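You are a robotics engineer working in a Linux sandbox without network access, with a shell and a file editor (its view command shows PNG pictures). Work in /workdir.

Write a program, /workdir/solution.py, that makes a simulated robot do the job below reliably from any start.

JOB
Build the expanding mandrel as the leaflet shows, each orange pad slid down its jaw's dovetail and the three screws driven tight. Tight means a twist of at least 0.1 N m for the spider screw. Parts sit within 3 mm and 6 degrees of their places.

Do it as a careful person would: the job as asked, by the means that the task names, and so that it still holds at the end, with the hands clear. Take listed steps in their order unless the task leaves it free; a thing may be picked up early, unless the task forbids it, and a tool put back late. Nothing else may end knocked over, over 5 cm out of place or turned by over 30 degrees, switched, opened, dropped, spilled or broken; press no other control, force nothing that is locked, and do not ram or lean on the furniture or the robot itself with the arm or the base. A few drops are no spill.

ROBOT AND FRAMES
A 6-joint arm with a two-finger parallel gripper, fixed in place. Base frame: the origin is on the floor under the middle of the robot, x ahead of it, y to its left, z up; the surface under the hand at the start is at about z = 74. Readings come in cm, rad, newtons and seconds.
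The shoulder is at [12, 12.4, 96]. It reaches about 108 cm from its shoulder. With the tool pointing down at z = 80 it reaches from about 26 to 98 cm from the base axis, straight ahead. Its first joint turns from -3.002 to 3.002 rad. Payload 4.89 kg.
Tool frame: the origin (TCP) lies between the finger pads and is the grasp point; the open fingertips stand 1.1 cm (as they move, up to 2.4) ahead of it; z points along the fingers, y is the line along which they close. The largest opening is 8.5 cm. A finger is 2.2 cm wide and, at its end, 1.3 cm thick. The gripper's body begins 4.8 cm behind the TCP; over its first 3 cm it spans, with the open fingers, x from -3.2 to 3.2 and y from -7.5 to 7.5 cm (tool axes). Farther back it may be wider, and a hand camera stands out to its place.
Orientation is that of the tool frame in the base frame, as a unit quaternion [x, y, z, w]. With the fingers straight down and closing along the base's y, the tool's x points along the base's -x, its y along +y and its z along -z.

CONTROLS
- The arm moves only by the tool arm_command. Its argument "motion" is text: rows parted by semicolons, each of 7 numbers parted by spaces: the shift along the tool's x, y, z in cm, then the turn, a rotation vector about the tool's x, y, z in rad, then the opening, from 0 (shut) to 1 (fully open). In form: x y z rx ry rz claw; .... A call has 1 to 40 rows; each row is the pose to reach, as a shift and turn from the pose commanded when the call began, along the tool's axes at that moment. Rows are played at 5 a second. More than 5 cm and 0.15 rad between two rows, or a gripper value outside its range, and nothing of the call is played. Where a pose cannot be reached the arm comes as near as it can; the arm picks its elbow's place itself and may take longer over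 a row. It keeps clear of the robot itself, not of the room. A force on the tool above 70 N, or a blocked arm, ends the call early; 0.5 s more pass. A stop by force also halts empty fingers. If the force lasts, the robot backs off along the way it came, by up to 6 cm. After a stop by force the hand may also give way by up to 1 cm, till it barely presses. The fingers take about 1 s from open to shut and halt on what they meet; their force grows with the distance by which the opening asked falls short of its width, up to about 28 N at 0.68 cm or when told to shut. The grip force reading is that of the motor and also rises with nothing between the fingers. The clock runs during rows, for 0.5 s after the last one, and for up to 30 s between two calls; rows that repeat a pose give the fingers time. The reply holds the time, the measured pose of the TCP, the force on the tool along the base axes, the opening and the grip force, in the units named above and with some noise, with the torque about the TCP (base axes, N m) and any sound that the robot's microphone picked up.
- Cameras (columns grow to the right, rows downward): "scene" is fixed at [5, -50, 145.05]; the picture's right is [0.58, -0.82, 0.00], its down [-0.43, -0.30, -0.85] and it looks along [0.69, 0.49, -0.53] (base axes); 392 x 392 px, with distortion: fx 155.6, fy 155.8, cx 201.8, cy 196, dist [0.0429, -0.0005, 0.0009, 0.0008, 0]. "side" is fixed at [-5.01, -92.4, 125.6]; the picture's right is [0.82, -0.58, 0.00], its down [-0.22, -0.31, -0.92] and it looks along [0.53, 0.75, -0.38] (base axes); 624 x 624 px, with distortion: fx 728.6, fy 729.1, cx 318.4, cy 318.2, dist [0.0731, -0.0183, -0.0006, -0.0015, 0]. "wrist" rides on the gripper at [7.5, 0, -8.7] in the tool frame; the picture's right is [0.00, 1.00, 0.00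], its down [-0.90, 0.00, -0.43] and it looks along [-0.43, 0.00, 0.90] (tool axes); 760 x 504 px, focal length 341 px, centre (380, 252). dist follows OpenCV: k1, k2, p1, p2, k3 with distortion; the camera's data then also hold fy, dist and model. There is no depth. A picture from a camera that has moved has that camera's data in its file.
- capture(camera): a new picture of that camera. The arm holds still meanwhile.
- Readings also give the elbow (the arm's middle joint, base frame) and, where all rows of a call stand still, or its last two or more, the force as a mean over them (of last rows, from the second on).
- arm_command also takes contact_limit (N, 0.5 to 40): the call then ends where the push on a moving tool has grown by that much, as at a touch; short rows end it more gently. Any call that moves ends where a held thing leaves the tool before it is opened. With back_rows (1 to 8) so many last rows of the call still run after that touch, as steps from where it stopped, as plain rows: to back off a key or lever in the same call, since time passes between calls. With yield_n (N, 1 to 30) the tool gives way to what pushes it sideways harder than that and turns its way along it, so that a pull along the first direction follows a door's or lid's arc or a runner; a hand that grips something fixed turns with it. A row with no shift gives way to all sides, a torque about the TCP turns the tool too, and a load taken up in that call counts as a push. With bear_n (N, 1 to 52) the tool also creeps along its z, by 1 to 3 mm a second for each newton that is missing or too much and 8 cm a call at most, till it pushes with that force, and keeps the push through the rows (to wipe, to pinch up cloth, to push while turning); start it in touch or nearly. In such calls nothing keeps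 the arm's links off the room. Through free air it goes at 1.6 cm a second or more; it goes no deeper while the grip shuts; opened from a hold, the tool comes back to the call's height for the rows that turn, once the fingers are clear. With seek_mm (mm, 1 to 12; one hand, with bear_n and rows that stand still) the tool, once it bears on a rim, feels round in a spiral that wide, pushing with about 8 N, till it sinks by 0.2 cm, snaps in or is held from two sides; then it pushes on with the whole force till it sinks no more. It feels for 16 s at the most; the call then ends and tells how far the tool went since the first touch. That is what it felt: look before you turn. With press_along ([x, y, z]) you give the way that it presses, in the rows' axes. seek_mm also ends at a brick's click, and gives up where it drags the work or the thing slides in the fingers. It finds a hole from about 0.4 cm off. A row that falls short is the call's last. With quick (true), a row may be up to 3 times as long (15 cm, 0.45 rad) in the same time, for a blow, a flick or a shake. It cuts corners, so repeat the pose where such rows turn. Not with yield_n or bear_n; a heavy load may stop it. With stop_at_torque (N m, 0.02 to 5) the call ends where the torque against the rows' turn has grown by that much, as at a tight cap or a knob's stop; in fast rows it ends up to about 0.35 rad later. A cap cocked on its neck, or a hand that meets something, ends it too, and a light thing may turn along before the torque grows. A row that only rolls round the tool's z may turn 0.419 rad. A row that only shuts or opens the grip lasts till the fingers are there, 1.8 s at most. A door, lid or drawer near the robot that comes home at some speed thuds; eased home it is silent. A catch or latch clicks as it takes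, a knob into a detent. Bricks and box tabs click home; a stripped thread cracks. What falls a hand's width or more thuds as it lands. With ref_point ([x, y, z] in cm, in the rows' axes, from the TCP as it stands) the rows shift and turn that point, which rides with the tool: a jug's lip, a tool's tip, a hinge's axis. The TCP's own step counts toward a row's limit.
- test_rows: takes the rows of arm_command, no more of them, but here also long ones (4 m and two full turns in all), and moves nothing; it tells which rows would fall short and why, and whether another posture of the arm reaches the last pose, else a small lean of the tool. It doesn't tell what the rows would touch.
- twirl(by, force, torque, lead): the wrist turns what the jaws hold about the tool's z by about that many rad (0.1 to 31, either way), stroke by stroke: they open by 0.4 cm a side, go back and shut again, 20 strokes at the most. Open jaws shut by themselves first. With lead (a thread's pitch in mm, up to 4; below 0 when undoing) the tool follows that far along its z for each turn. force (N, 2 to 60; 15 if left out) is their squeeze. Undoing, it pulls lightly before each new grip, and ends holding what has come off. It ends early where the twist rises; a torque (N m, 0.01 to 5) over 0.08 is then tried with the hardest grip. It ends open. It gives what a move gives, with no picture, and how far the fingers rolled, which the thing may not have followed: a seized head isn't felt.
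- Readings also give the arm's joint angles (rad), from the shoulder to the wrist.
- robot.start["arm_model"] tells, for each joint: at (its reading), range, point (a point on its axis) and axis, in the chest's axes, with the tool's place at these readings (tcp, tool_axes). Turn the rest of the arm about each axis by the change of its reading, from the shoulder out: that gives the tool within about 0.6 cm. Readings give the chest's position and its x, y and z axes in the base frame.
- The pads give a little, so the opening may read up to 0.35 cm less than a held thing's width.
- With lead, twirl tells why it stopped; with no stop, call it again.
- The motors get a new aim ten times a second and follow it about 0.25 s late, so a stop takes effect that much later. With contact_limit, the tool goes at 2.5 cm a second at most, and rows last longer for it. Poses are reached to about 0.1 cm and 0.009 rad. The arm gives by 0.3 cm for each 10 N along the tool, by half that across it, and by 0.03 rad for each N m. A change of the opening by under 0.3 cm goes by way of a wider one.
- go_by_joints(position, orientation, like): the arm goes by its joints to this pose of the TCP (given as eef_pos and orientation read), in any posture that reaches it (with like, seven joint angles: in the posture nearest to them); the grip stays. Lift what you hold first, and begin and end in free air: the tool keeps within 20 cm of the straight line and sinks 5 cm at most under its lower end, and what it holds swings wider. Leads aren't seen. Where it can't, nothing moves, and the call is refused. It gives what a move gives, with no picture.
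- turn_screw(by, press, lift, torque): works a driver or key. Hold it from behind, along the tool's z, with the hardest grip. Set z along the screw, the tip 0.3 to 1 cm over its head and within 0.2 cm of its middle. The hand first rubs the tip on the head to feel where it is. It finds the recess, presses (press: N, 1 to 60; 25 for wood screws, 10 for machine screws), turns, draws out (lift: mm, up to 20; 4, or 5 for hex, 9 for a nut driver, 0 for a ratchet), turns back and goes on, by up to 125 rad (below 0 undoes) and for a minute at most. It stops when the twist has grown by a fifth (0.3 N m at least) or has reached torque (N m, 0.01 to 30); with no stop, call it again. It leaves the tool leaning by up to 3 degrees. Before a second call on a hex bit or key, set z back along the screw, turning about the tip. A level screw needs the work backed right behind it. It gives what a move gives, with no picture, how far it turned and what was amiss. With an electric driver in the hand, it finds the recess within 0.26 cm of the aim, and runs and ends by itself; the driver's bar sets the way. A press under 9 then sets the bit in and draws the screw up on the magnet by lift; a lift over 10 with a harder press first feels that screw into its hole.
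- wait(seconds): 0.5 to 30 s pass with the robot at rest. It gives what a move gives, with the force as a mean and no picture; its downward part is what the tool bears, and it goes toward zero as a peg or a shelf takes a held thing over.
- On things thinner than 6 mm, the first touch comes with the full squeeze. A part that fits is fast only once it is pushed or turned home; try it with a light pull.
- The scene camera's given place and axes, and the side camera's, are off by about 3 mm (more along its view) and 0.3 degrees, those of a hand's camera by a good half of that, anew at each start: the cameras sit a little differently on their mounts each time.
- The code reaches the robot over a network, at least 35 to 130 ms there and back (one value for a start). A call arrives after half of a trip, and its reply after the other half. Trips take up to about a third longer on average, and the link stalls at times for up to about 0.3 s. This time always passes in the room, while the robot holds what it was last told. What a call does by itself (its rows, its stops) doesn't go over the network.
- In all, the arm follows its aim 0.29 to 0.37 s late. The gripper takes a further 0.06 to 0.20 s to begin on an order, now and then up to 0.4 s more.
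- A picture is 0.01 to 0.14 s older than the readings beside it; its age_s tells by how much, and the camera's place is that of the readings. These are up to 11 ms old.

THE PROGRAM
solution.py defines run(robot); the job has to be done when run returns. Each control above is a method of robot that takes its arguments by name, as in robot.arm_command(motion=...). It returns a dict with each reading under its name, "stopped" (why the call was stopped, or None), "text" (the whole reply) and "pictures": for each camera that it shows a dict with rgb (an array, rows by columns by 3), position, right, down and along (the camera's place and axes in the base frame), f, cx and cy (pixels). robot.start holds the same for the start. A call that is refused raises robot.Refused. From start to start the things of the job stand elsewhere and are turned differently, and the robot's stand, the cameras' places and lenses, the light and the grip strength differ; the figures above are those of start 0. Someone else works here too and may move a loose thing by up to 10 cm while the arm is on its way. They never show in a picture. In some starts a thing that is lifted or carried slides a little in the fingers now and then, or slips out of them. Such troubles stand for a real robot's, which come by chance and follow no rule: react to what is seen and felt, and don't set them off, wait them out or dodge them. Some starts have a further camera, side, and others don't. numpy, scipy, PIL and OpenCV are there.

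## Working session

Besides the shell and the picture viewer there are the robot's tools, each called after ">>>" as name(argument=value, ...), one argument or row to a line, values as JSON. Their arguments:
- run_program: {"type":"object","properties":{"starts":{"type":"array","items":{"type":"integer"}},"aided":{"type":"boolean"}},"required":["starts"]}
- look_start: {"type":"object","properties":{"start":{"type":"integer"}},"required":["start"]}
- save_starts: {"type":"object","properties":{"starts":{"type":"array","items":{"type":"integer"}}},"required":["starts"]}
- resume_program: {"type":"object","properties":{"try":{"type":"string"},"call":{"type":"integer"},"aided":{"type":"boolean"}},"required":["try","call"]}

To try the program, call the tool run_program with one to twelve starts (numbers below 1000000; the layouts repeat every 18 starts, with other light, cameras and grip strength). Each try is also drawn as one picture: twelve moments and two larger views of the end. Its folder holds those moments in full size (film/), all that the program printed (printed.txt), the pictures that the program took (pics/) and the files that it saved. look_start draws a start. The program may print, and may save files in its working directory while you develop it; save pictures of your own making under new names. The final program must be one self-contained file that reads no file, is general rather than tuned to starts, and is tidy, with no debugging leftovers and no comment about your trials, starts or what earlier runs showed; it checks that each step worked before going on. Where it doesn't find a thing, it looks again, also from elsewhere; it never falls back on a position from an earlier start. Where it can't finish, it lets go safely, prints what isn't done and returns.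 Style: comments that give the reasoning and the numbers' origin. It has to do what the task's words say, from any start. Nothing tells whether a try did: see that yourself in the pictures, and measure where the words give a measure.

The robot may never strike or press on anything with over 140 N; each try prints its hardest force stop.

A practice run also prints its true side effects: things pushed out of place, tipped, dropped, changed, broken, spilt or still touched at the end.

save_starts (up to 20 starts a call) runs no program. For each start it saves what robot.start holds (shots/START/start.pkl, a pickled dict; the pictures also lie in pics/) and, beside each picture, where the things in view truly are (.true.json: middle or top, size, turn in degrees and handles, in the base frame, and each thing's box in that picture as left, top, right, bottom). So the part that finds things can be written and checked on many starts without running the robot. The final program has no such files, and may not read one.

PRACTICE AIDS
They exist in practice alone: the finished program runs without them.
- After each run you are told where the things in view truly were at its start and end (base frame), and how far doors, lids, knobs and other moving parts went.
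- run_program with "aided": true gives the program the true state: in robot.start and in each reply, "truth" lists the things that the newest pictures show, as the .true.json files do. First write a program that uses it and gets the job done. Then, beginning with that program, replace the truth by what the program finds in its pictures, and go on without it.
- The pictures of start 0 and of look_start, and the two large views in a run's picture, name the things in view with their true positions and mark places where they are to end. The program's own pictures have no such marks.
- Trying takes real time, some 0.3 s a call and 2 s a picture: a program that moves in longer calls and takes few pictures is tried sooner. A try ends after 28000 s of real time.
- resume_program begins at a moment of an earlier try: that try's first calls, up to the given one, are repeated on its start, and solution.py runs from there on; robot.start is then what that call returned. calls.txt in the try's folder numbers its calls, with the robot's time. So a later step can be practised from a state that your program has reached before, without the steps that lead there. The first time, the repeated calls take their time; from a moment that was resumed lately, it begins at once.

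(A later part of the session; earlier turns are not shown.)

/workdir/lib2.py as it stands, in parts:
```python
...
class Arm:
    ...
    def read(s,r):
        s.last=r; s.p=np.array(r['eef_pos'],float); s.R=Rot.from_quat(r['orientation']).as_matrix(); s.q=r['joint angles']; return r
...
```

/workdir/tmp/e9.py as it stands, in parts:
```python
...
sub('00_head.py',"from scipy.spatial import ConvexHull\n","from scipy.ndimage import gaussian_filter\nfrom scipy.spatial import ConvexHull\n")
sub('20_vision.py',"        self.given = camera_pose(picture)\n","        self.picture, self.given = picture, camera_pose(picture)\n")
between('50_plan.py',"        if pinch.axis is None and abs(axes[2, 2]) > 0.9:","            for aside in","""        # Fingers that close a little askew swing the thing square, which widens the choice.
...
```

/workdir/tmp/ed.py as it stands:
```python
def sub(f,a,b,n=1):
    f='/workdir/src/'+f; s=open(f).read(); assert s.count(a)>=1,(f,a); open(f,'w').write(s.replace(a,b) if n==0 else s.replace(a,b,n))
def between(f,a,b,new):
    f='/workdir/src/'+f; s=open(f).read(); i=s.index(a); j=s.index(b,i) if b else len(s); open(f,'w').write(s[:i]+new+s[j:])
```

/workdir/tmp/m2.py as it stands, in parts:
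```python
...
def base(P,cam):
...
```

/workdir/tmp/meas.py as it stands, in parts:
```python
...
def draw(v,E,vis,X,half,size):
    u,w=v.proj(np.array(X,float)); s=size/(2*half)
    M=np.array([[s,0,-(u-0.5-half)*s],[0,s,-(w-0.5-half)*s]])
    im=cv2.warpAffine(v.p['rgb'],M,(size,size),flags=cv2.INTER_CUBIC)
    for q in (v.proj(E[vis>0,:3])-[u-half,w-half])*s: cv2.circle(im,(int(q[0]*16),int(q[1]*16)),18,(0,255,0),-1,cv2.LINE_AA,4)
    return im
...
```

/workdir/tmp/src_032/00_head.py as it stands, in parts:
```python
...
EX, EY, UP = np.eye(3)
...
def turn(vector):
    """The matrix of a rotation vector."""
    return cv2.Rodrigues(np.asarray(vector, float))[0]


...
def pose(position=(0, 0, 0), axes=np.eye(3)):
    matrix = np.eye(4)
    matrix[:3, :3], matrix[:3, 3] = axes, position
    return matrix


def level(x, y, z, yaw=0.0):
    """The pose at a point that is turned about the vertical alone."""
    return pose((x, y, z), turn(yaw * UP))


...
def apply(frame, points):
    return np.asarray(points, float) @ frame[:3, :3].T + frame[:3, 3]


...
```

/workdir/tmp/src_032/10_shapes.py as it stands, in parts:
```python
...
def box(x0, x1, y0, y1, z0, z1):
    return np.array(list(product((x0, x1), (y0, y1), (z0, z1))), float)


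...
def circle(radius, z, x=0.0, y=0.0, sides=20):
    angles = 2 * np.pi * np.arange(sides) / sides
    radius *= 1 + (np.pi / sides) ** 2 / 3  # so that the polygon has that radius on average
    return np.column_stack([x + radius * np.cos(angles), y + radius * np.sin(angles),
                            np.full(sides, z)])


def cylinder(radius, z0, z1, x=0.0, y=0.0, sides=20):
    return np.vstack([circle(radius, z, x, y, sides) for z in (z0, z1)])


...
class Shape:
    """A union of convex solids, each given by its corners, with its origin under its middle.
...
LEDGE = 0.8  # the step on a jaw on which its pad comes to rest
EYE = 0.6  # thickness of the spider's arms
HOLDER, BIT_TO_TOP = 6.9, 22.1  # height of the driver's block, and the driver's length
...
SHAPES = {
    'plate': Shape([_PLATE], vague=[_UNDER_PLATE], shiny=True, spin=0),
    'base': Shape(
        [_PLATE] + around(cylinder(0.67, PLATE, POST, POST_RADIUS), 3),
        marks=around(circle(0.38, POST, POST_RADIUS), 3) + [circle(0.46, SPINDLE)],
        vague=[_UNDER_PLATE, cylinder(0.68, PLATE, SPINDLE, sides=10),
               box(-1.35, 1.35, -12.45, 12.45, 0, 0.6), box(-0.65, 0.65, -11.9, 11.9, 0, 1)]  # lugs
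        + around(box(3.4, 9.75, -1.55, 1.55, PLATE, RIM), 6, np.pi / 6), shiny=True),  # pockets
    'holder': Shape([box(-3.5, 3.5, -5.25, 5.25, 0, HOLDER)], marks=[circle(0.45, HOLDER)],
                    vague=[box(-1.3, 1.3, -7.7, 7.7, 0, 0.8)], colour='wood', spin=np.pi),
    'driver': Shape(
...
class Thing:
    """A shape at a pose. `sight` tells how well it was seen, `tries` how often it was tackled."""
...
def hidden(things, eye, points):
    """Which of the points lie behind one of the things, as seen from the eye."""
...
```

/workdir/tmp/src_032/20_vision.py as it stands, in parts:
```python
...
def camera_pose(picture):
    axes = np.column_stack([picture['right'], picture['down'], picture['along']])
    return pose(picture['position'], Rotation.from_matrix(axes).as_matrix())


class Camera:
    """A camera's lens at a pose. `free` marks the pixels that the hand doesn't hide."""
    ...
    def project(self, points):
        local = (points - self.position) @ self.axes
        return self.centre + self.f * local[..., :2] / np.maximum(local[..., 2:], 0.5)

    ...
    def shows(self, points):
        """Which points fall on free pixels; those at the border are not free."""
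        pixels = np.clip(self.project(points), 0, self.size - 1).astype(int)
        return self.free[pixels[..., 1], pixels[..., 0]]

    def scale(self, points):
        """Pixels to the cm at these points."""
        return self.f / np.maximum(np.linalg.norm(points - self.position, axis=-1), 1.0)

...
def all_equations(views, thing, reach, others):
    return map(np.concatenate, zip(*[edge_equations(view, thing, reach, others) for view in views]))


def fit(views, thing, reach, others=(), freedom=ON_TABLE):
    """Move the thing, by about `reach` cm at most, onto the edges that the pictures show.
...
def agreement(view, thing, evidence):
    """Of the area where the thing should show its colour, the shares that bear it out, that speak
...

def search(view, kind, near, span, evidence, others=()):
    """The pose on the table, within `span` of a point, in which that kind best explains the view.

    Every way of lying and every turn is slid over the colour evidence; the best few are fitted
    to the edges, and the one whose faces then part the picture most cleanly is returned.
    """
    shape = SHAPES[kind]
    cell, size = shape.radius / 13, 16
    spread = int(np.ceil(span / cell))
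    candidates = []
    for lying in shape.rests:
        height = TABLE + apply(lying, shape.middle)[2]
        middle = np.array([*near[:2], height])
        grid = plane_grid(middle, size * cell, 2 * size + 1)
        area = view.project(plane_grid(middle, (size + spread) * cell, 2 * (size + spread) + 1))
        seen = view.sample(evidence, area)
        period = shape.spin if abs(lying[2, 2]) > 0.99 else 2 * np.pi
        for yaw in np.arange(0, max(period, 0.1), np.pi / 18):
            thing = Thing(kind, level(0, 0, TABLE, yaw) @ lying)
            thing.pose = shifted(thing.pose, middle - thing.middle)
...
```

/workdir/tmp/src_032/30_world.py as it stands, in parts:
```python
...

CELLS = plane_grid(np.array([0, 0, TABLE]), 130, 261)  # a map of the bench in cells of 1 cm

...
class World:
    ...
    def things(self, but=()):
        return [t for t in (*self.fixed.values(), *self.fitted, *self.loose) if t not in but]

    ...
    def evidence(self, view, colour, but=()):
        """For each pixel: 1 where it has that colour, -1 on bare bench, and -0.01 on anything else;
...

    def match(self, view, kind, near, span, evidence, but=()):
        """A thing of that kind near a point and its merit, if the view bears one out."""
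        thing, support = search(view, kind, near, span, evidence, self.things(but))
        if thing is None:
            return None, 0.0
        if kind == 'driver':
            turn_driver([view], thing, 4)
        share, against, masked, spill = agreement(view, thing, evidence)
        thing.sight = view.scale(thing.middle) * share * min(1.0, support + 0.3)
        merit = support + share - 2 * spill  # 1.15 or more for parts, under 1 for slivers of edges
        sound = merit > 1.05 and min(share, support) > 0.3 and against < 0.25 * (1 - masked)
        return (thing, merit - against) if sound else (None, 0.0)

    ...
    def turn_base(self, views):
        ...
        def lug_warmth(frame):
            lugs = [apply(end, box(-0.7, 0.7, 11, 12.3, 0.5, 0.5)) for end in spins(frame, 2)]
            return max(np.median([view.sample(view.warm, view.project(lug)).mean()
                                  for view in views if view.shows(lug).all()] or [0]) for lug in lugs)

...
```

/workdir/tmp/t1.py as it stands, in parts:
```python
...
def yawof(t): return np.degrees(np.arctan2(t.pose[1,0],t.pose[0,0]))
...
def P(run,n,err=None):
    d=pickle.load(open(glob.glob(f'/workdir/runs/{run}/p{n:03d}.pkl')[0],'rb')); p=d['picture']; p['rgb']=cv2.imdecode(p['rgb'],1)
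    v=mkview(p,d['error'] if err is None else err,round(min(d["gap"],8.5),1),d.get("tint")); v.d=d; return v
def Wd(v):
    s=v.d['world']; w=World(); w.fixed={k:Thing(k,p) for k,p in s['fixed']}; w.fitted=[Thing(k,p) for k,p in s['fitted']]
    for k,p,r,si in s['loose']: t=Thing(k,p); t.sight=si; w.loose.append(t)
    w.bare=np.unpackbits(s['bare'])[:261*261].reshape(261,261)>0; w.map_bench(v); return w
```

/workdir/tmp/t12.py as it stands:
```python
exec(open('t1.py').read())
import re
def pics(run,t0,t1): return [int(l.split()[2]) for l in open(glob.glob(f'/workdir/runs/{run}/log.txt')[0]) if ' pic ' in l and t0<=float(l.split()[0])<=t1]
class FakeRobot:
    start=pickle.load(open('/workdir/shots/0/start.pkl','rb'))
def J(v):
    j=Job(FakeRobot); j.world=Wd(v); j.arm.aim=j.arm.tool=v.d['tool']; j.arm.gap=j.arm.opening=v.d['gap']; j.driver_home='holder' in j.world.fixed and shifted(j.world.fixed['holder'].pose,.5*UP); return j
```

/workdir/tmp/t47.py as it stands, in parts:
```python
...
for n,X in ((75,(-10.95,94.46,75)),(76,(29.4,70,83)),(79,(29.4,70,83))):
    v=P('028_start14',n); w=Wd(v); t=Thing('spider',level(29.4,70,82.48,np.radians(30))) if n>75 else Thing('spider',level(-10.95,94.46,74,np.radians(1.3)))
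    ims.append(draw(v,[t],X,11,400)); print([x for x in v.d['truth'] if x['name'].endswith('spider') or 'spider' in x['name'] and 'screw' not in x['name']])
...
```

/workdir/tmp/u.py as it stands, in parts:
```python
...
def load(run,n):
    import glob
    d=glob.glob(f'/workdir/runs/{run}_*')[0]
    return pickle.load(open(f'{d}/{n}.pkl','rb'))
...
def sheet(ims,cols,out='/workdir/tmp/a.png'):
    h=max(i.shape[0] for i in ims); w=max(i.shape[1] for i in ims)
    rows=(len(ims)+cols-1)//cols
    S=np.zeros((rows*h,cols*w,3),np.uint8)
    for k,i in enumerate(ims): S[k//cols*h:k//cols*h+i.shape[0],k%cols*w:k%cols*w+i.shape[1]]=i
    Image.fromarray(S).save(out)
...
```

```bash
cd /workdir && grep -n -E 'screw' runs/032_start122/log.txt | cut -c1-170 | sed -E 's/ +/ /g' | awk '$2>=900' | grep -v 'try_part' | head -70
```

```text
309: 901 < examine <screw [58.98 82.62 74. ] y-0.8 r0 s10> = True
310: 901 plan <screw [58.98 82.62 74. ] y-0.8 r0 s10> Plan(screw cost1.3 open2.4 pitch-0.6) 1.0s
312: 910 fit is_in_place <screw [58.98 82.36 74. ] y-0.9 r0 s0> moved [-0. -0.25 0. ] 0.1deg sup 0.65
313: 910 < is_in_place <screw [58.98 82.62 74. ] y-0.8 r0 s10> = False
314: 910 < take Plan(screw cost1.3 open2.4 pitch-0.6) = False
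321: 924 < examine <screw [-4.3 83.07 74. ] y-6.4 r0 s11> = True
322: 924 plan <screw [-4.3 83.07 74. ] y-6.4 r0 s11> Plan(screw cost0.0 open2.4 pitch0.0) 0.5s
324: 927 fit is_in_place <screw [-4.43 83.12 74. ] y-13.7 r0 s0> moved [-0.13 0.05 0. ] 7.3deg sup 0.63
325: 927 < is_in_place <screw [-4.3 83.07 74. ] y-6.4 r0 s11> = True
326: 935 < take Plan(screw cost0.0 open2.4 pitch0.0) = True
330: 959 fit confirm <screw [23.43 73.66 82.3 ] y-7.7 r0 s0> moved [-0.04 0.05 0. ] 22.3deg sup 0.83
331: 959 < confirm <screw [23.43 73.66 82.3 ] y-7.7 r0 s0> = True
336: 962 < examine <screw [58.94 82.57 74. ] y3.1 r0 s13> = True
337: 962 plan <screw [58.94 82.57 74. ] y3.1 r0 s13> Plan(screw cost1.3 open2.4 pitch-0.6) 0.7s
339: 972 fit is_in_place <screw [59.01 82.55 74. ] y2.6 r0 s0> moved [ 0.08 -0.02 0. ] 0.4deg sup 0.83
340: 972 < is_in_place <screw [58.94 82.57 74. ] y3.1 r0 s13> = True
341: 980 < take Plan(screw cost1.3 open2.4 pitch-0.6) = True
345: 1003 fit confirm <screw [29.54 63.16 82.3 ] y7.6 r0 s0> moved [0.01 0.04 0. ] 7.4deg sup 0.89
346: 1003 < confirm <screw [29.54 63.16 82.3 ] y7.6 r0 s0> = True
351: 1006 see 0.5s +<screw [17.38 72.53 74.27] y-38.7 r1 s3>
361: 1026 < examine <screw [17.38 72.53 74.27] y-38.7 r1 s0> = False
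374: 1042 see 1.0s +<screw [58.4 72.94 74.27] y-90.9 r1 s5> +<screw [55.1 71.36 74.27] y40.6 r1 s4>
377: 1046 see 0.8s +<screw [56.17 69.24 74.27] y72.5 r1 s13> -<screw [58.4 72.94 74.27] y-90.9 r1 s5> -<screw [55.1 71.36 74.27] y40.6 r1 s0>
378: 1046 < examine <screw [55.1 71.36 74.27] y40.6 r1 s0> = False
384: 1052 see 0.3s -<screw [56.17 69.24 74.27] y72.5 r1 s0>
385: 1052 < examine <screw [56.17 69.24 74.27] y72.5 r1 s0> = False
470: 1190 see 0.5s +<screw [17.3 72.38 74.27] y-0.3 r1 s3>
478: 1205 < examine <screw [17.38 71.18 74. ] y4.4 r0 s8> = True
479: 1205 plan <screw [17.38 71.18 74. ] y4.4 r0 s8> Plan(screw cost1.2 open2.4 pitch-0.3) 3.7s
481: 1212 fit is_in_place <screw [17.46 70.94 74. ] y2.5 r0 s0> moved [ 0.07 -0.24 0. ] 1.9deg sup 0.52
482: 1212 < is_in_place <screw [17.38 71.18 74. ] y4.4 r0 s8> = False
483: 1212 < take Plan(screw cost1.2 open2.4 pitch-0.3) = False
494: 1231 < examine <screw [17.26 72.45 74.27] y-17.1 r1 s0> = False
499: 1235 see 0.3s +<screw [17.29 72.55 74.27] y-19.6 r1 s3>
509: 1252 < examine <screw [18.2 70.85 74.27] y167.7 r1 s5> = True
510: 1252 plan <screw [18.2 70.85 74.27] y167.7 r1 s5> Plan(screw cost3.1 open1.7 pitch-0.9) 0.6s
512: 1256 fit is_in_place <screw [18.2 71. 74.27] y-178.2 r1 s0> moved [-0. 0.15 0. ] 14.1deg sup 0.67
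513: 1256 < is_in_place <screw [18.2 70.85 74.27] y167.7 r1 s5> = False
514: 1256 < take Plan(screw cost3.1 open1.7 pitch-0.9) = False
523: 1274 < examine <screw [17.31 72.5 74.27] y-17.1 r1 s6> = True
524: 1274 plan <screw [17.31 72.5 74.27] y-17.1 r1 s6> None 0.8s
525: 1274 > plan_detour <screw [17.31 72.5 74.27] y-17.1 r1 s6>
526: 1274 plan <screw [17.31 72.5 74.27] y-17.1 r1 s6> None 3.0s
527: 1274 plan <screw [17.31 72.5 74.27] y-17.1 r1 s6> None 3.1s
528: 1274 plan <screw [17.31 72.5 74.27] y-17.1 r1 s6> None 3.4s
529: 1274 plan <screw [17.31 72.5 74.27] y-17.1 r1 s6> None 3.5s
530: 1274 plan <screw [17.31 72.5 74.27] y-17.1 r1 s6> None 3.1s
531: 1274 plan <screw [17.31 72.5 74.27] y-17.1 r1 s6> None 3.1s
541: 1313 < examine <screw [17.42 71.53 74. ] y-2.8 r0 s7> = True
542: 1313 plan <screw [17.42 71.53 74. ] y-2.8 r0 s7> Plan(screw cost0.5 open2.4 pitch-0.2) 0.8s
544: 1318 fit is_in_place <screw [17.41 71.39 74. ] y-4.8 r0 s0> moved [-0. -0.14 0. ] 2.1deg sup 0.89
545: 1318 < is_in_place <screw [17.42 71.53 74. ] y-2.8 r0 s7> = True
546: 1334 < take Plan(screw cost0.5 open2.4 pitch-0.2) = False
553: 1341 < examine <screw [17.73 71.55 74. ] y-13.0 r0 s6> = True
554: 1341 plan <screw [17.73 71.55 74. ] y-13.0 r0 s6> Plan(screw cost1.4 open2.4 pitch0.4) 10.8s
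556: 1359 fit is_in_place <screw [17.47 71.54 74. ] y-7.6 r0 s0> moved [-0.25 -0.01 0. ] 5.4deg sup 0.48
557: 1359 < is_in_place <screw [17.73 71.55 74. ] y-13.0 r0 s6> = True
558: 1372 < take Plan(screw cost1.4 open2.4 pitch0.4) = False
569: 1397 < examine <screw [18.76 72.6 74.27] y-104.5 r1 s0> = False
588: 1434 see 0.6s +<screw [17.75 71.56 74. ] y14.6 r0 s7>
592: 1437 < examine <screw [17.91 71.62 74. ] y-8.8 r0 s8> = True
593: 1437 plan <screw [17.91 71.62 74. ] y-8.8 r0 s8> Plan(screw cost0.5 open2.4 pitch0.2) 6.1s
595: 1446 fit is_in_place <screw [17.73 71.35 74. ] y-29.8 r0 s0> moved [-0.18 -0.27 0. ] 21.0deg sup 0.45
596: 1446 < is_in_place <screw [17.91 71.62 74. ] y-8.8 r0 s8> = True
597: 1459 < take Plan(screw cost0.5 open2.4 pitch0.2) = False
601: 1462 see 0.4s +<screw [17.97 74.39 74.27] y-152.5 r1 s11> -<screw [17.91 71.62 74. ] y-8.8 r0 s0>
602: 1462 < examine <screw [17.91 71.62 74. ] y-8.8 r0 s0> = False
611: 1480 < examine <screw [17.98 74.33 74.27] y-151.8 r1 s11> = True
612: 1480 plan <screw [17.98 74.33 74.27] y-151.8 r1 s11> Plan(screw cost0.7 open2.4 pitch0.0) 1.1s
614: 1490 fit is_in_place <screw [17.95 74.11 74.27] y-161.2 r1 s0> moved [-0.03 -0.23 0. ] 9.4deg sup 0.63
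```

```bash
cd /workdir/tmp && cat > t50.py <<'E'
exec(open('t12.py').read())
ims=[]
for n in (65,75,77,79,127,129,131,137,143,148,150,152):
    try: v=P('032_start122',n)
    except Exception as e: print(n,e); continue
    w=Wd(v); s=Thing('screw',level(17.41,71.39,74))
    im=draw(v,[],(17.6,71.5,74.8),3.5,300)
    for t in (s,):
        for q in (v.project(apply(t.pose,circle(.53,1.7)))-(v.project(np.array([17.6,71.5,74.8]))-3.5*v.scale(np.array([17.6,71.5,74.8]))))*300/(7*v.scale(np.array([17.6,71.5,74.8]))): cv2.circle(im,(int(q[0]),int(q[1])),1,(0,255,0),-1)
    cv2.putText(im,str(n),(3,15),0,.5,(255,255,0)); ims.append(im)
    if n==65: print(w.fixed['base'].pose[:3,3],yawof(w.fixed['base']), [ (t['name'],t['centre']) for t in v.d['truth'] or [] if 'screw' in t['name']])
sheet(ims,4)
E
python3 t50.py
```

```text
[29.53  70.115 74.   ] -89.97402763060762 [('spider screw', [-4.3, 83.1, 74.9])]
```

View /workdir/tmp/a.png

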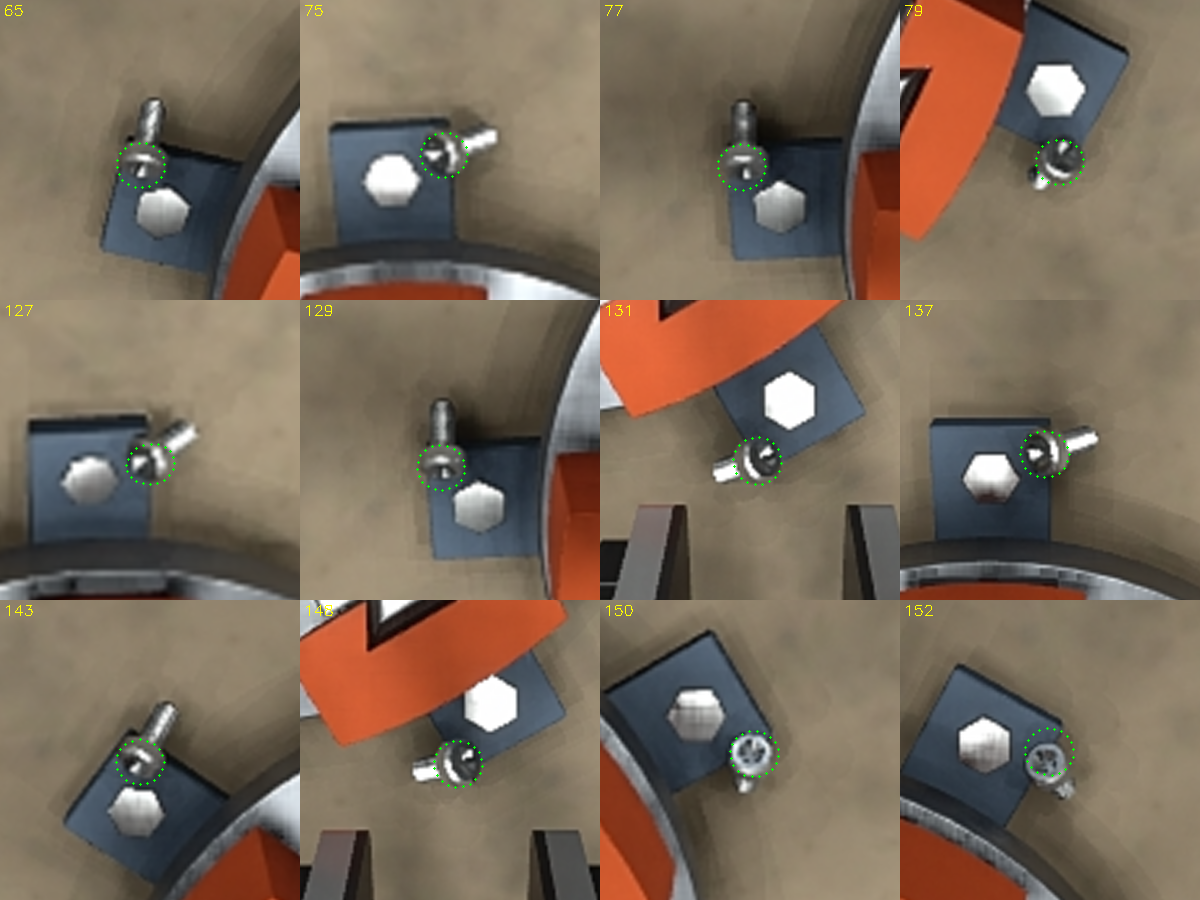

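```bash
cd /workdir/tmp && cat > t51.py <<'E'
exec(open('t12.py').read())
vs=[P('032_start122',n) for n in (65,75,77,79,127,129,131,137,143,148)]
w=Wd(vs[0]); oth=[w.fixed['base']]+w.fitted
best=[]
for tilt in (.5,.8,1.1):
  for y in (0,.3,-.3):
    R=turn(y*UP)@turn(tilt*EX); s=Thing('screw',pose(np.array([17.41,71.39,75.5])-R@(0,0,1.6),R))
    for r in (.5,.3,.2): sup=fit(vs,s,r,oth,np.eye(6))
    best.append((sup,s))
sup,s=max(best,key=lambda b:b[0]); print(sup,s.pose[:3,3],apply(s.pose,(0,0,1.6)),s.pose[:3,2],np.degrees(np.arccos(s.pose[2,2])))
ims=[draw(v,[s],(17.6,71.8,74.8),2.5,300,oth) for v in vs[:4]]
for run in ('032_start122','028_start14'):
  k=0
  for n in range(1,25):
    v=P(run,n,vs[0].d['error'] if '122' in run else None); X=np.array((17.6,71.8,74.8))
    if v.shows(X) and v.scale(X)>8 and k<4:
        im=draw(v,[],X,3.5,300); cv2.putText(im,run+' %d'%n,(3,15),0,.5,(255,255,0)); ims.append(im); k+=1
sheet(ims,4)
E
python3 t51.py; ls ../shots/14 ../shots/32 ../shots/50 2>/dev/null | head -20
```

```text
0.8453725974244792 [17.444 72.388 74.197] [17.428 71.369 75.431] [-0.01  -0.637  0.771] 39.54343698326799
../shots/14:
pics
start.pkl

../shots/32:
pics
start.pkl

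../shots/50:
pics
start.pkl
```

View /workdir/tmp/a.png

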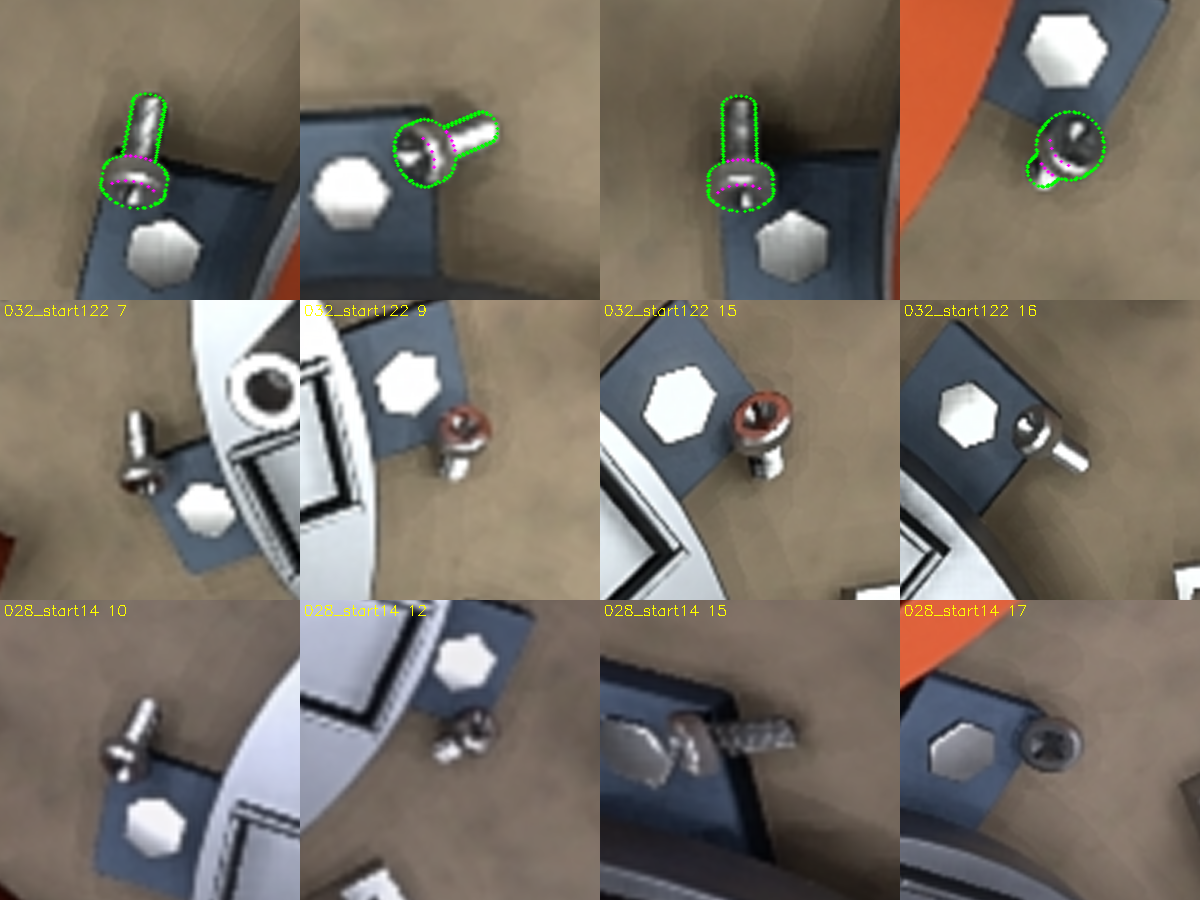

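```bash
cd /workdir && for r in 032_start122 028_start14; do grep -n -E 'screw|search_bench|fixtures' runs/$r/log.txt | sed -E 's/ +/ /g' | awk '$2<=400' | grep -oE '^[0-9]+: [0-9]+|[+-]<screw[^>]*>|[<>] search_bench|fixtures' | tr '\n' ' ' | cut -c1-1500; echo; done; cd tmp; cat > t52.py <<'E'
exec(open('t12.py').read())
# how near the base's middle do the loose screws stand in each layout?
import os
for run in sorted(glob.glob('/workdir/runs/0[23]*_start*')):
    if not os.path.exists(run+'/log.txt'): continue
    n=os.path.basename(run)
    if n[:3] not in ('025','028','032','022'): continue
    L_=open(run+'/log.txt').read()
    b=re.search(r'fixtures .*?<base \[([^\]]*)\]',L_)
    if not b: continue
    b=np.array(b.group(1).split(),float)
    S=[(np.array(m.group(1).split(),float),m.group(2)) for m in re.finditer(r'examine <screw \[([^\]]*)\] y\S+ r(\d) \S+ = True',L_)]
    seen=[]
    for p,r in S:
        if all(np.linalg.norm(p-q)>2 for q,_ in seen): seen.append((p,r))
    print(int(n.split('start')[1])%18, n, [(round(float(np.linalg.norm((p-b)[:2])),1),r) for p,r in seen])
E
python3 t52.py | sort -n | cut -c1-120
```

```text
19: 56 +<screw [17.64 72.72 74.27] y-60.9 r1 s3> 20: 56 +<screw [-4.41 83.18 74. ] y-0.3 r0 s5> 23: 56 +<screw [59.06 82.64 74. ] y0.8 r0 s7> 25: 56 fixtures 26: 56 > search_bench 29: 76 < search_bench 

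22: 67 +<screw [63.66 59.17 74. ] y-0.8 r0 s5> +<screw [60.08 61.01 74. ] y-1.7 r0 s4> 24: 67 +<screw [58.91 82.41 74. ] y4.9 r0 s5> 26: 67 -<screw [63.66 59.17 74. ] y-0.8 r0 s5> 27: 67 fixtures 28: 67 > search_bench 32: 89 +<screw [-4.32 82.95 74. ] y6.3 r0 s8> 33: 89 < search_bench 

0 032_start108 [(16.1, '0'), (16.3, '0'), (18.3, '0')]
1 022_start1 [(27.7, '0'), (26.9, '0'), (10.7, '0')]
1 028_start19 [(10.7, '0'), (26.9, '0'), (27.6, '0'), (24.9, '1')]
1 032_start109 [(10.8, '0'), (26.9, '0'), (27.7, '0')]
2 022_start2 [(18.9, '0'), (33.9, '0'), (20.4, '0')]
2 032_start110 [(18.9, '0'), (20.3, '0'), (34.0, '0')]
3 025_start3 [(10.9, '0'), (14.7, '0'), (28.3, '0'), (20.9, '0')]
3 032_start111 [(10.9, '0'), (14.7, '0'), (28.4, '0'), (25.1, '0')]
4 022_start4 [(12.6, '0'), (15.9, '0'), (11.7, '0')]
4 032_start112 [(11.6, '0'), (12.5, '0'), (15.8, '0')]
5 025_start5 [(12.0, '0'), (13.1, '0'), (30.0, '0')]
5 032_start113 [(12.1, '0'), (13.3, '0'), (30.0, '0')]
6 025_start6 [(20.4, '0'), (29.3, '0'), (31.1, '0')]
6 028_start24 [(20.3, '0'), (29.3, '0'), (31.1, '0')]
6 028_start6 [(20.4, '0'), (29.2, '0'), (31.2, '0')]
7 025_start7 [(10.2, '1'), (11.2, '0'), (16.4, '0')]
7 032_start115 [(10.2, '1'), (11.2, '0'), (16.5, '0')]
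8 025_start8 [(11.1, '0'), (14.8, '0'), (29.7, '0')]
8 032_start116 [(11.0, '0'), (15.0, '0'), (29.7, '0')]
10 022_start10 []
10 028_start10 []
10 032_start118 [(12.3, '0'), (15.7, '0'), (22.0, '0')]
11 025_start11 [(11.5, '0'), (16.1, '0'), (21.2, '0')]
12 028_start12 [(11.9, '0'), (13.7, '0'), (22.2, '0')]
13 025_start13 [(11.8, '0'), (12.9, '0'), (15.0, '0')]
13 028_start13 [(11.8, '0'), (12.9, '0'), (14.9, '0')]
14 022_start14 []
14 028_start14 [(32.0, '0'), (36.2, '0')]
14 032_start122 [(32.0, '0'), (36.2, '0'), (12.2, '0'), (12.3, '1')]
15 025_start15 [(10.7, '0'), (22.6, '0'), (26.4, '0')]
16 025_start16 [(11.5, '0'), (13.7, '0'), (28.0, '0')]
17 025_start17 [(10.6, '0'), (12.1, '0'), (29.7, '0')]
```

```bash
cd /workdir/tmp && cat > t53.py <<'E'
exec(open('t12.py').read())
vs=[P('032_start122',n) for n in (65,75,77,79,127,129,131,137,143,148)]+[P('032_start122',n,P('032_start122',65).d['error']) for n in (7,9,15,16)]
w=Wd(vs[0]); base=w.fixed['base']; oth=[Thing('plate',base.pose)]+w.fitted
def sc(sh,F=base.pose):
    t=Thing('x',F,sh); m,wt,_,_,worth=all_equations(vs,t,1.5,oth); return (wt*np.exp(-(m/.6)**2)).sum()/worth.sum()
R=[(sc(Shape([box(-a,a,-b,-9,0,h)])),a,b,h) for a in (1.3,1.35,1.4) for b in (12.35,12.4,12.45,12.5,12.55) for h in (.5,.6,.7,.8,.9,1.0)]
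print(np.array(sorted(R)[::-1][:4]))
R=[(sc(Shape([cylinder(r,h-.05,h,0,-y,sides=12)])),r,y,h) for r in (.55,.6,.65) for y in (11.1,11.2,11.3) for h in (.9,1,1.1,1.2,1.3,1.4)]
print(np.array(sorted(R)[::-1][:4]))
E
python3 t53.py
```

```text
[[ 0.62   1.4   12.5    0.8  ]
 [ 0.601  1.35  12.5    0.9  ]
 [ 0.601  1.4   12.5    0.9  ]
 [ 0.582  1.35  12.5    1.   ]]
[[ 0.597  0.6   11.3    1.   ]
 [ 0.544  0.6   11.3    1.1  ]
 [ 0.503  0.6   11.3    0.9  ]
 [ 0.47   0.65  11.3    1.1  ]]
```

```bash
cd /workdir/tmp && python3 - <<'E'
from ed import *
f='/workdir/src/10_shapes.py'
sub(f,"box(-1.35, 1.35, -12.45, 12.45, 0, 0.6), box(-0.65, 0.65, -11.9, 11.9, 0, 1)]  # lugs","box(-1.4, 1.4, -12.5, 12.5, 0, LUG), box(-0.6, 0.6, -11.9, 11.9, 0, 1.05)]")
sub(f,"vague=[box(-1.3, 1.3, -7.7, 7.7, 0, 0.8)]","vague=[box(-1.4, 1.4, -7.75, 7.75, 0, LUG)]")
sub(f,"EYE = 0.6  # thickness","LUG = 0.8  # height of the lugs by which the base and the driver's block are bolted down\nEYE = 0.6  # thickness")
sub('/workdir/src/30_world.py',"box(-0.7, 0.7, 11, 12.3, 0.5, 0.5)","box(-0.7, 0.7, 11, 12.3, LUG, LUG)")
E
cat > t54.py <<'E'
exec(open('t12.py').read())
X=np.array((17.44,71.8,74.8))
ims=[]
for run in ('032_start122','028_start14'):
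  N=len(glob.glob(f'/workdir/runs/{run}/p*.pkl')); err=P(run,40).d['error']; W0=Wd(P(run,40)); out=[]
  for n in range(7,min(N,149)+1):
    d=pickle.load(open(f'/workdir/runs/{run}/p{n:03d}.pkl','rb')); c=Camera(dict(d['picture'],rgb=np.zeros((504,760,3))),camera_pose(d['picture']))
    if not(c.shows(X) and c.scale(X)>9): continue
    v=P(run,n,err); w=Wd(v) if n>20 else W0
    if n<=20: w.fitted=[]
    w.loose=[t for t in w.loose if np.linalg.norm(t.middle-X)>2.5]
    if not v.shows(X) or hidden(w.things(),v.position,np.array([X+(0,0,.3)]))[0]: continue
    ev=w.evidence(v,'grey'); t,m=w.match(v,'screw',X+(0,.4,0),1.1,ev)
    out.append('%d:%s'%(n,'-' if t is None else 'r%d/%.1f'%(t.rest,m)))
    if len(out)%3==1 and len(out)<12:
        ims.append(draw(v,[],X,3,150)); rgb=v.rgb
        v.rgb=np.dstack([v.classes['grey']*255.,v.classes['table']*120.,v.classes['blue']*255.])*(.5+.5*(ev!=0))[...,None]; ims.append(draw(v,[],X,3,150)); v.rgb=rgb
  print(run,' '.join(out))
sheet(ims,8)
E
python3 t54.py
```

```text
032_start122 9:r1/1.1 15:- 16:r1/1.0 17:r1/1.0 18:- 19:- 33:r1/1.0 37:- 38:- 39:r0/1.2 40:- 41:- 42:- 44:- 45:r1/1.2 56:- 57:- 58:- 61:r1/1.0 62:- 63:- 64:- 65:- 75:r1/1.0 76:- 77:- 78:- 79:- 80:- 82:- 96:- 127:- 128:- 129:- 130:r0/1.1 131:- 132:- 133:- 134:- 135:- 136:r1/1.1 137:- 138:- 139:- 140:r1/1.1 141:- 142:- 143:- 144:r1/1.1 145:- 146:- 147:r0/1.0 148:- 149:-
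028_start14 15:- 17:r1/1.2 18:r0/1.2 20:r1/1.1 21:- 27:- 32:- 33:- 43:- 44:- 45:- 50:r0/1.1 51:r1/1.1 52:- 53:r0/1.2 54:r1/1.0 55:- 56:r0/1.1 58:r1/1.0 59:r1/1.1 60:- 66:- 71:- 72:- 83:- 85:- 96:- 101:- 109:r1/1.2 111:- 119:r1/1.3Traceback (most recent call last):
  File "<stdin>", line 3, in <module>
  File "/workdir/tmp/ed.py", line 2, in sub
    f='/workdir/src/'+f; s=open(f).read(); assert s.count(a)>=1,(f,a); open(f,'w').write(s.replace(a,b) if n==0 else s.replace(a,b,n))
                           ~~~~^^^
FileNotFoundError: [Errno 2] No such file or directory: '/workdir/src//workdir/src/10_shapes.py'
```

```bash
cd /workdir/tmp && cat ed.py && python3 - <<'E'
from ed import *
f='10_shapes.py'
sub(f,"box(-1.35, 1.35, -12.45, 12.45, 0, 0.6), box(-0.65, 0.65, -11.9, 11.9, 0, 1)]  # lugs","box(-1.4, 1.4, -12.5, 12.5, 0, LUG), box(-0.6, 0.6, -11.9, 11.9, 0, 1.05)]")
sub(f,"vague=[box(-1.3, 1.3, -7.7, 7.7, 0, 0.8)]","vague=[box(-1.4, 1.4, -7.75, 7.75, 0, LUG)]")
sub(f,"EYE = 0.6  # thickness","LUG = 0.8  # height of the lugs by which the base and the driver's block are bolted down\nEYE = 0.6  # thickness")
sub('30_world.py',"box(-0.7, 0.7, 11, 12.3, 0.5, 0.5)","box(-0.7, 0.7, 11, 12.3, LUG, LUG)")
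E
```

```text
def sub(f,a,b,n=1):
    f='/workdir/src/'+f; s=open(f).read(); assert s.count(a)>=1,(f,a); open(f,'w').write(s.replace(a,b) if n==0 else s.replace(a,b,n))
def between(f,a,b,new):
    f='/workdir/src/'+f; s=open(f).read(); i=s.index(a); j=s.index(b,i) if b else len(s); open(f,'w').write(s[:i]+new+s[j:])
```

View /workdir/tmp/a.png

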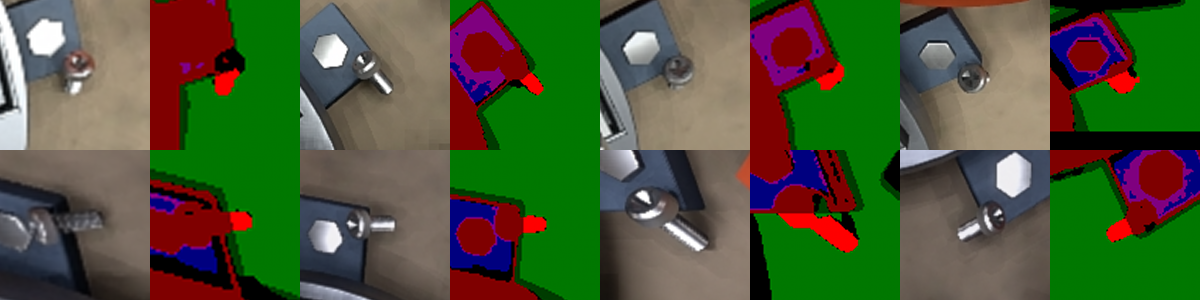

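```bash
cd /workdir/tmp && python3 - <<'E'
from ed import *
sub('20_vision.py','def search(view, kind, near, span, evidence, others=()):','def search(view, kind, rests, near, span, evidence, others):')
sub('20_vision.py','    for lying in shape.rests:\n','    for lying in rests:\n')
sub('30_world.py','''        thing, support = search(view, kind, near, span, evidence, self.things(but))
''','''        rests = SHAPES[kind].rests + [LEANING] * self.may_lean(kind, near)
        thing, support = search(view, kind, rests, near, span, evidence, self.things(but))
''')
sub('30_world.py','''    def match(self, view, kind''','''    def may_lean(self, kind, point):
        """Whether this is a screw so near a lug that it may have tipped onto it."""
        lugs = [apply(self.fixed[name].pose, (0, side * y, 0)) for side in (-1, 1)
                for name, y in (('base', 11.3), ('holder', 6.5)) if name in self.fixed]
        return kind == 'screw' and any(np.linalg.norm((lug - point)[:2]) < 3.3 for lug in lugs)

    def match(self, view, kind''')
sub('30_world.py','''CELLS = plane_grid''','''LEANING = pose((0, 0, 0.18), turn(0.7 * EY))  # a screw with its neck on the edge of a lug

CELLS = plane_grid''')
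E
cat > t55.py <<'E'
exec(open('t12.py').read())
X=np.array((17.44,71.8,74.8)); import random
for run in ('032_start122','028_start14'):
  N=len(glob.glob(f'/workdir/runs/{run}/p*.pkl')); err=P(run,40).d['error']; W0=Wd(P(run,40)); out=[]; V=[]
  for n in range(7,min(N,149)+1):
    d=pickle.load(open(f'/workdir/runs/{run}/p{n:03d}.pkl','rb')); c=Camera(dict(d['picture'],rgb=np.zeros((504,760,3))),camera_pose(d['picture']))
    if not(c.shows(X) and c.scale(X)>9): continue
    v=P(run,n,err); w=Wd(v) if n>20 else W0
    if n<=20: w.fitted=[]
    w.loose=[t for t in w.loose if np.linalg.norm(t.middle-X)>2.5]
    if not v.shows(X) or hidden(w.things(),v.position,np.array([X+(0,0,.3)]))[0]: continue
    ev=w.evidence(v,'grey'); t,m=w.match(v,'screw',X+(0,.4,0),1.1,ev)
    out.append('%d:%s'%(n,'-' if t is None else '%.0f/%.1f'%(np.degrees(np.arccos(t.pose[2,2])),m)))
    t2,s=search(v,'screw',SHAPES['screw'].rests+[LEANING],X+(0,.4,0),1.1,ev,w.things())
    if t2 is not None:
        if t is None: out[-1]+='(%.0f %.1f %s)'%(np.degrees(np.arccos(t2.pose[2,2])),s,' '.join('%.1f'%a for a in agreement(v,t2,ev)))
  print(run,' '.join(out))
E
python3 t55.py
```

```text
032_start122 9:-(40 0.9 0.3 0.0 0.7 0.0) 15:0/0.9 16:-(40 0.9 0.3 0.0 0.7 0.0) 17:-(40 0.9 0.3 0.0 0.7 0.0) 18:40/1.1 19:-(40 0.9 0.2 0.1 0.8 0.0) 33:40/1.2 37:-(80 0.9 0.1 0.0 0.9 0.0) 38:-(40 0.9 0.3 0.0 0.7 0.0) 39:40/1.3 40:- 41:40/1.1 42:-(40 0.7 0.3 0.0 0.6 0.0) 44:40/1.3 45:40/1.5 56:-(80 0.8 0.2 0.0 0.7 0.0) 57:-(40 0.7 0.2 0.0 0.8 0.0) 58:40/1.2 61:40/1.1 62:-(40 0.7 0.3 0.0 0.6 0.0) 63:-(40 0.8 0.3 0.0 0.7 0.0) 64:-(80 0.7 0.2 0.0 0.7 0.0) 65:-(40 0.9 0.2 0.0 0.8 0.0) 75:-(40 0.6 0.3 0.1 0.6 0.0) 76:40/1.1 77:-(80 0.8 0.2 0.0 0.8 0.0) 78:40/1.3 79:-(40 0.6 0.2 0.1 0.7 0.0) 80:-(40 0.8 0.3 0.0 0.7 0.0) 82:-(40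 0.8 0.2 0.0 0.7 0.0) 96:40/1.2 127:40/1.2 128:40/1.1 129:-(80 0.9 0.2 0.0 0.7 0.0) 130:40/1.4 131:-(80 0.7 0.3 0.1 0.6 0.0) 132:-(40 0.8 0.3 0.0 0.7 0.0) 133:-(40 0.9 0.3 0.1 0.7 0.0) 134:-(40 0.8 0.2 0.0 0.7 0.0) 135:-(40 0.9 0.2 0.0 0.8 0.0) 136:-(40 0.9 0.2 0.0 0.7 0.0) 137:40/1.1 138:-(40 0.8 0.2 0.0 0.8 0.0) 139:-(40 0.8 0.2 0.0 0.8 0.0) 140:80/1.1 141:-(40 0.7 0.3 0.0 0.7 0.0) 142:-(40 0.8 0.2 0.0 0.7 0.0) 143:- 144:-(40 0.6 0.4 0.0 0.6 0.0) 145:-(40 0.9 0.3 0.0 0.7 0.0) 146:-(40 0.9 0.2 0.0 0.7 0.0) 147:-(80 0.8 0.3 0.0 0.7 0.0) 148:-(40 0.7 0.3 0.0 0.7 0.0) 149:-(40 0.9 0.1 0.0 0.9 0.0)
028_start14 15:-(80 1.0 0.2 0.0 0.8 0.0) 17:40/1.4 18:80/1.2 20:40/1.2 21:-(80 0.7 0.3 0.0 0.6 0.0) 27:-(0 0.9 0.2 0.0 0.8 0.0) 32:40/1.3 33:40/1.1 43:40/1.1 44:40/1.2 45:-(40 0.9 0.3 0.0 0.7 0.0) 50:40/1.2 51:40/1.3 52:40/1.2 53:40/1.2 54:-(40 0.5 0.4 0.1 0.6 0.0) 55:-(0 0.9 0.2 0.0 0.8 0.0) 56:40/1.2 58:40/1.1 59:40/1.5 60:-(80 0.8 0.2 0.0 0.8 0.0) 66:-(40 0.7 0.3 0.0 0.7 0.0) 71:-(40 0.8 0.2 0.0 0.8 0.0) 72:-(80 0.5 0.1 0.0 0.8 0.0) 83:40/1.1 85:-(40 0.7 0.3 0.0 0.7 0.0) 96:-(80 0.7 0.2 0.0 0.7 0.0) 101:-(40 0.8 0.3 0.0 0.7 0.0) 109:80/1.1 111:-(40 0.5 0.5 0.0 0.5 0.0) 119:40/1.3
```

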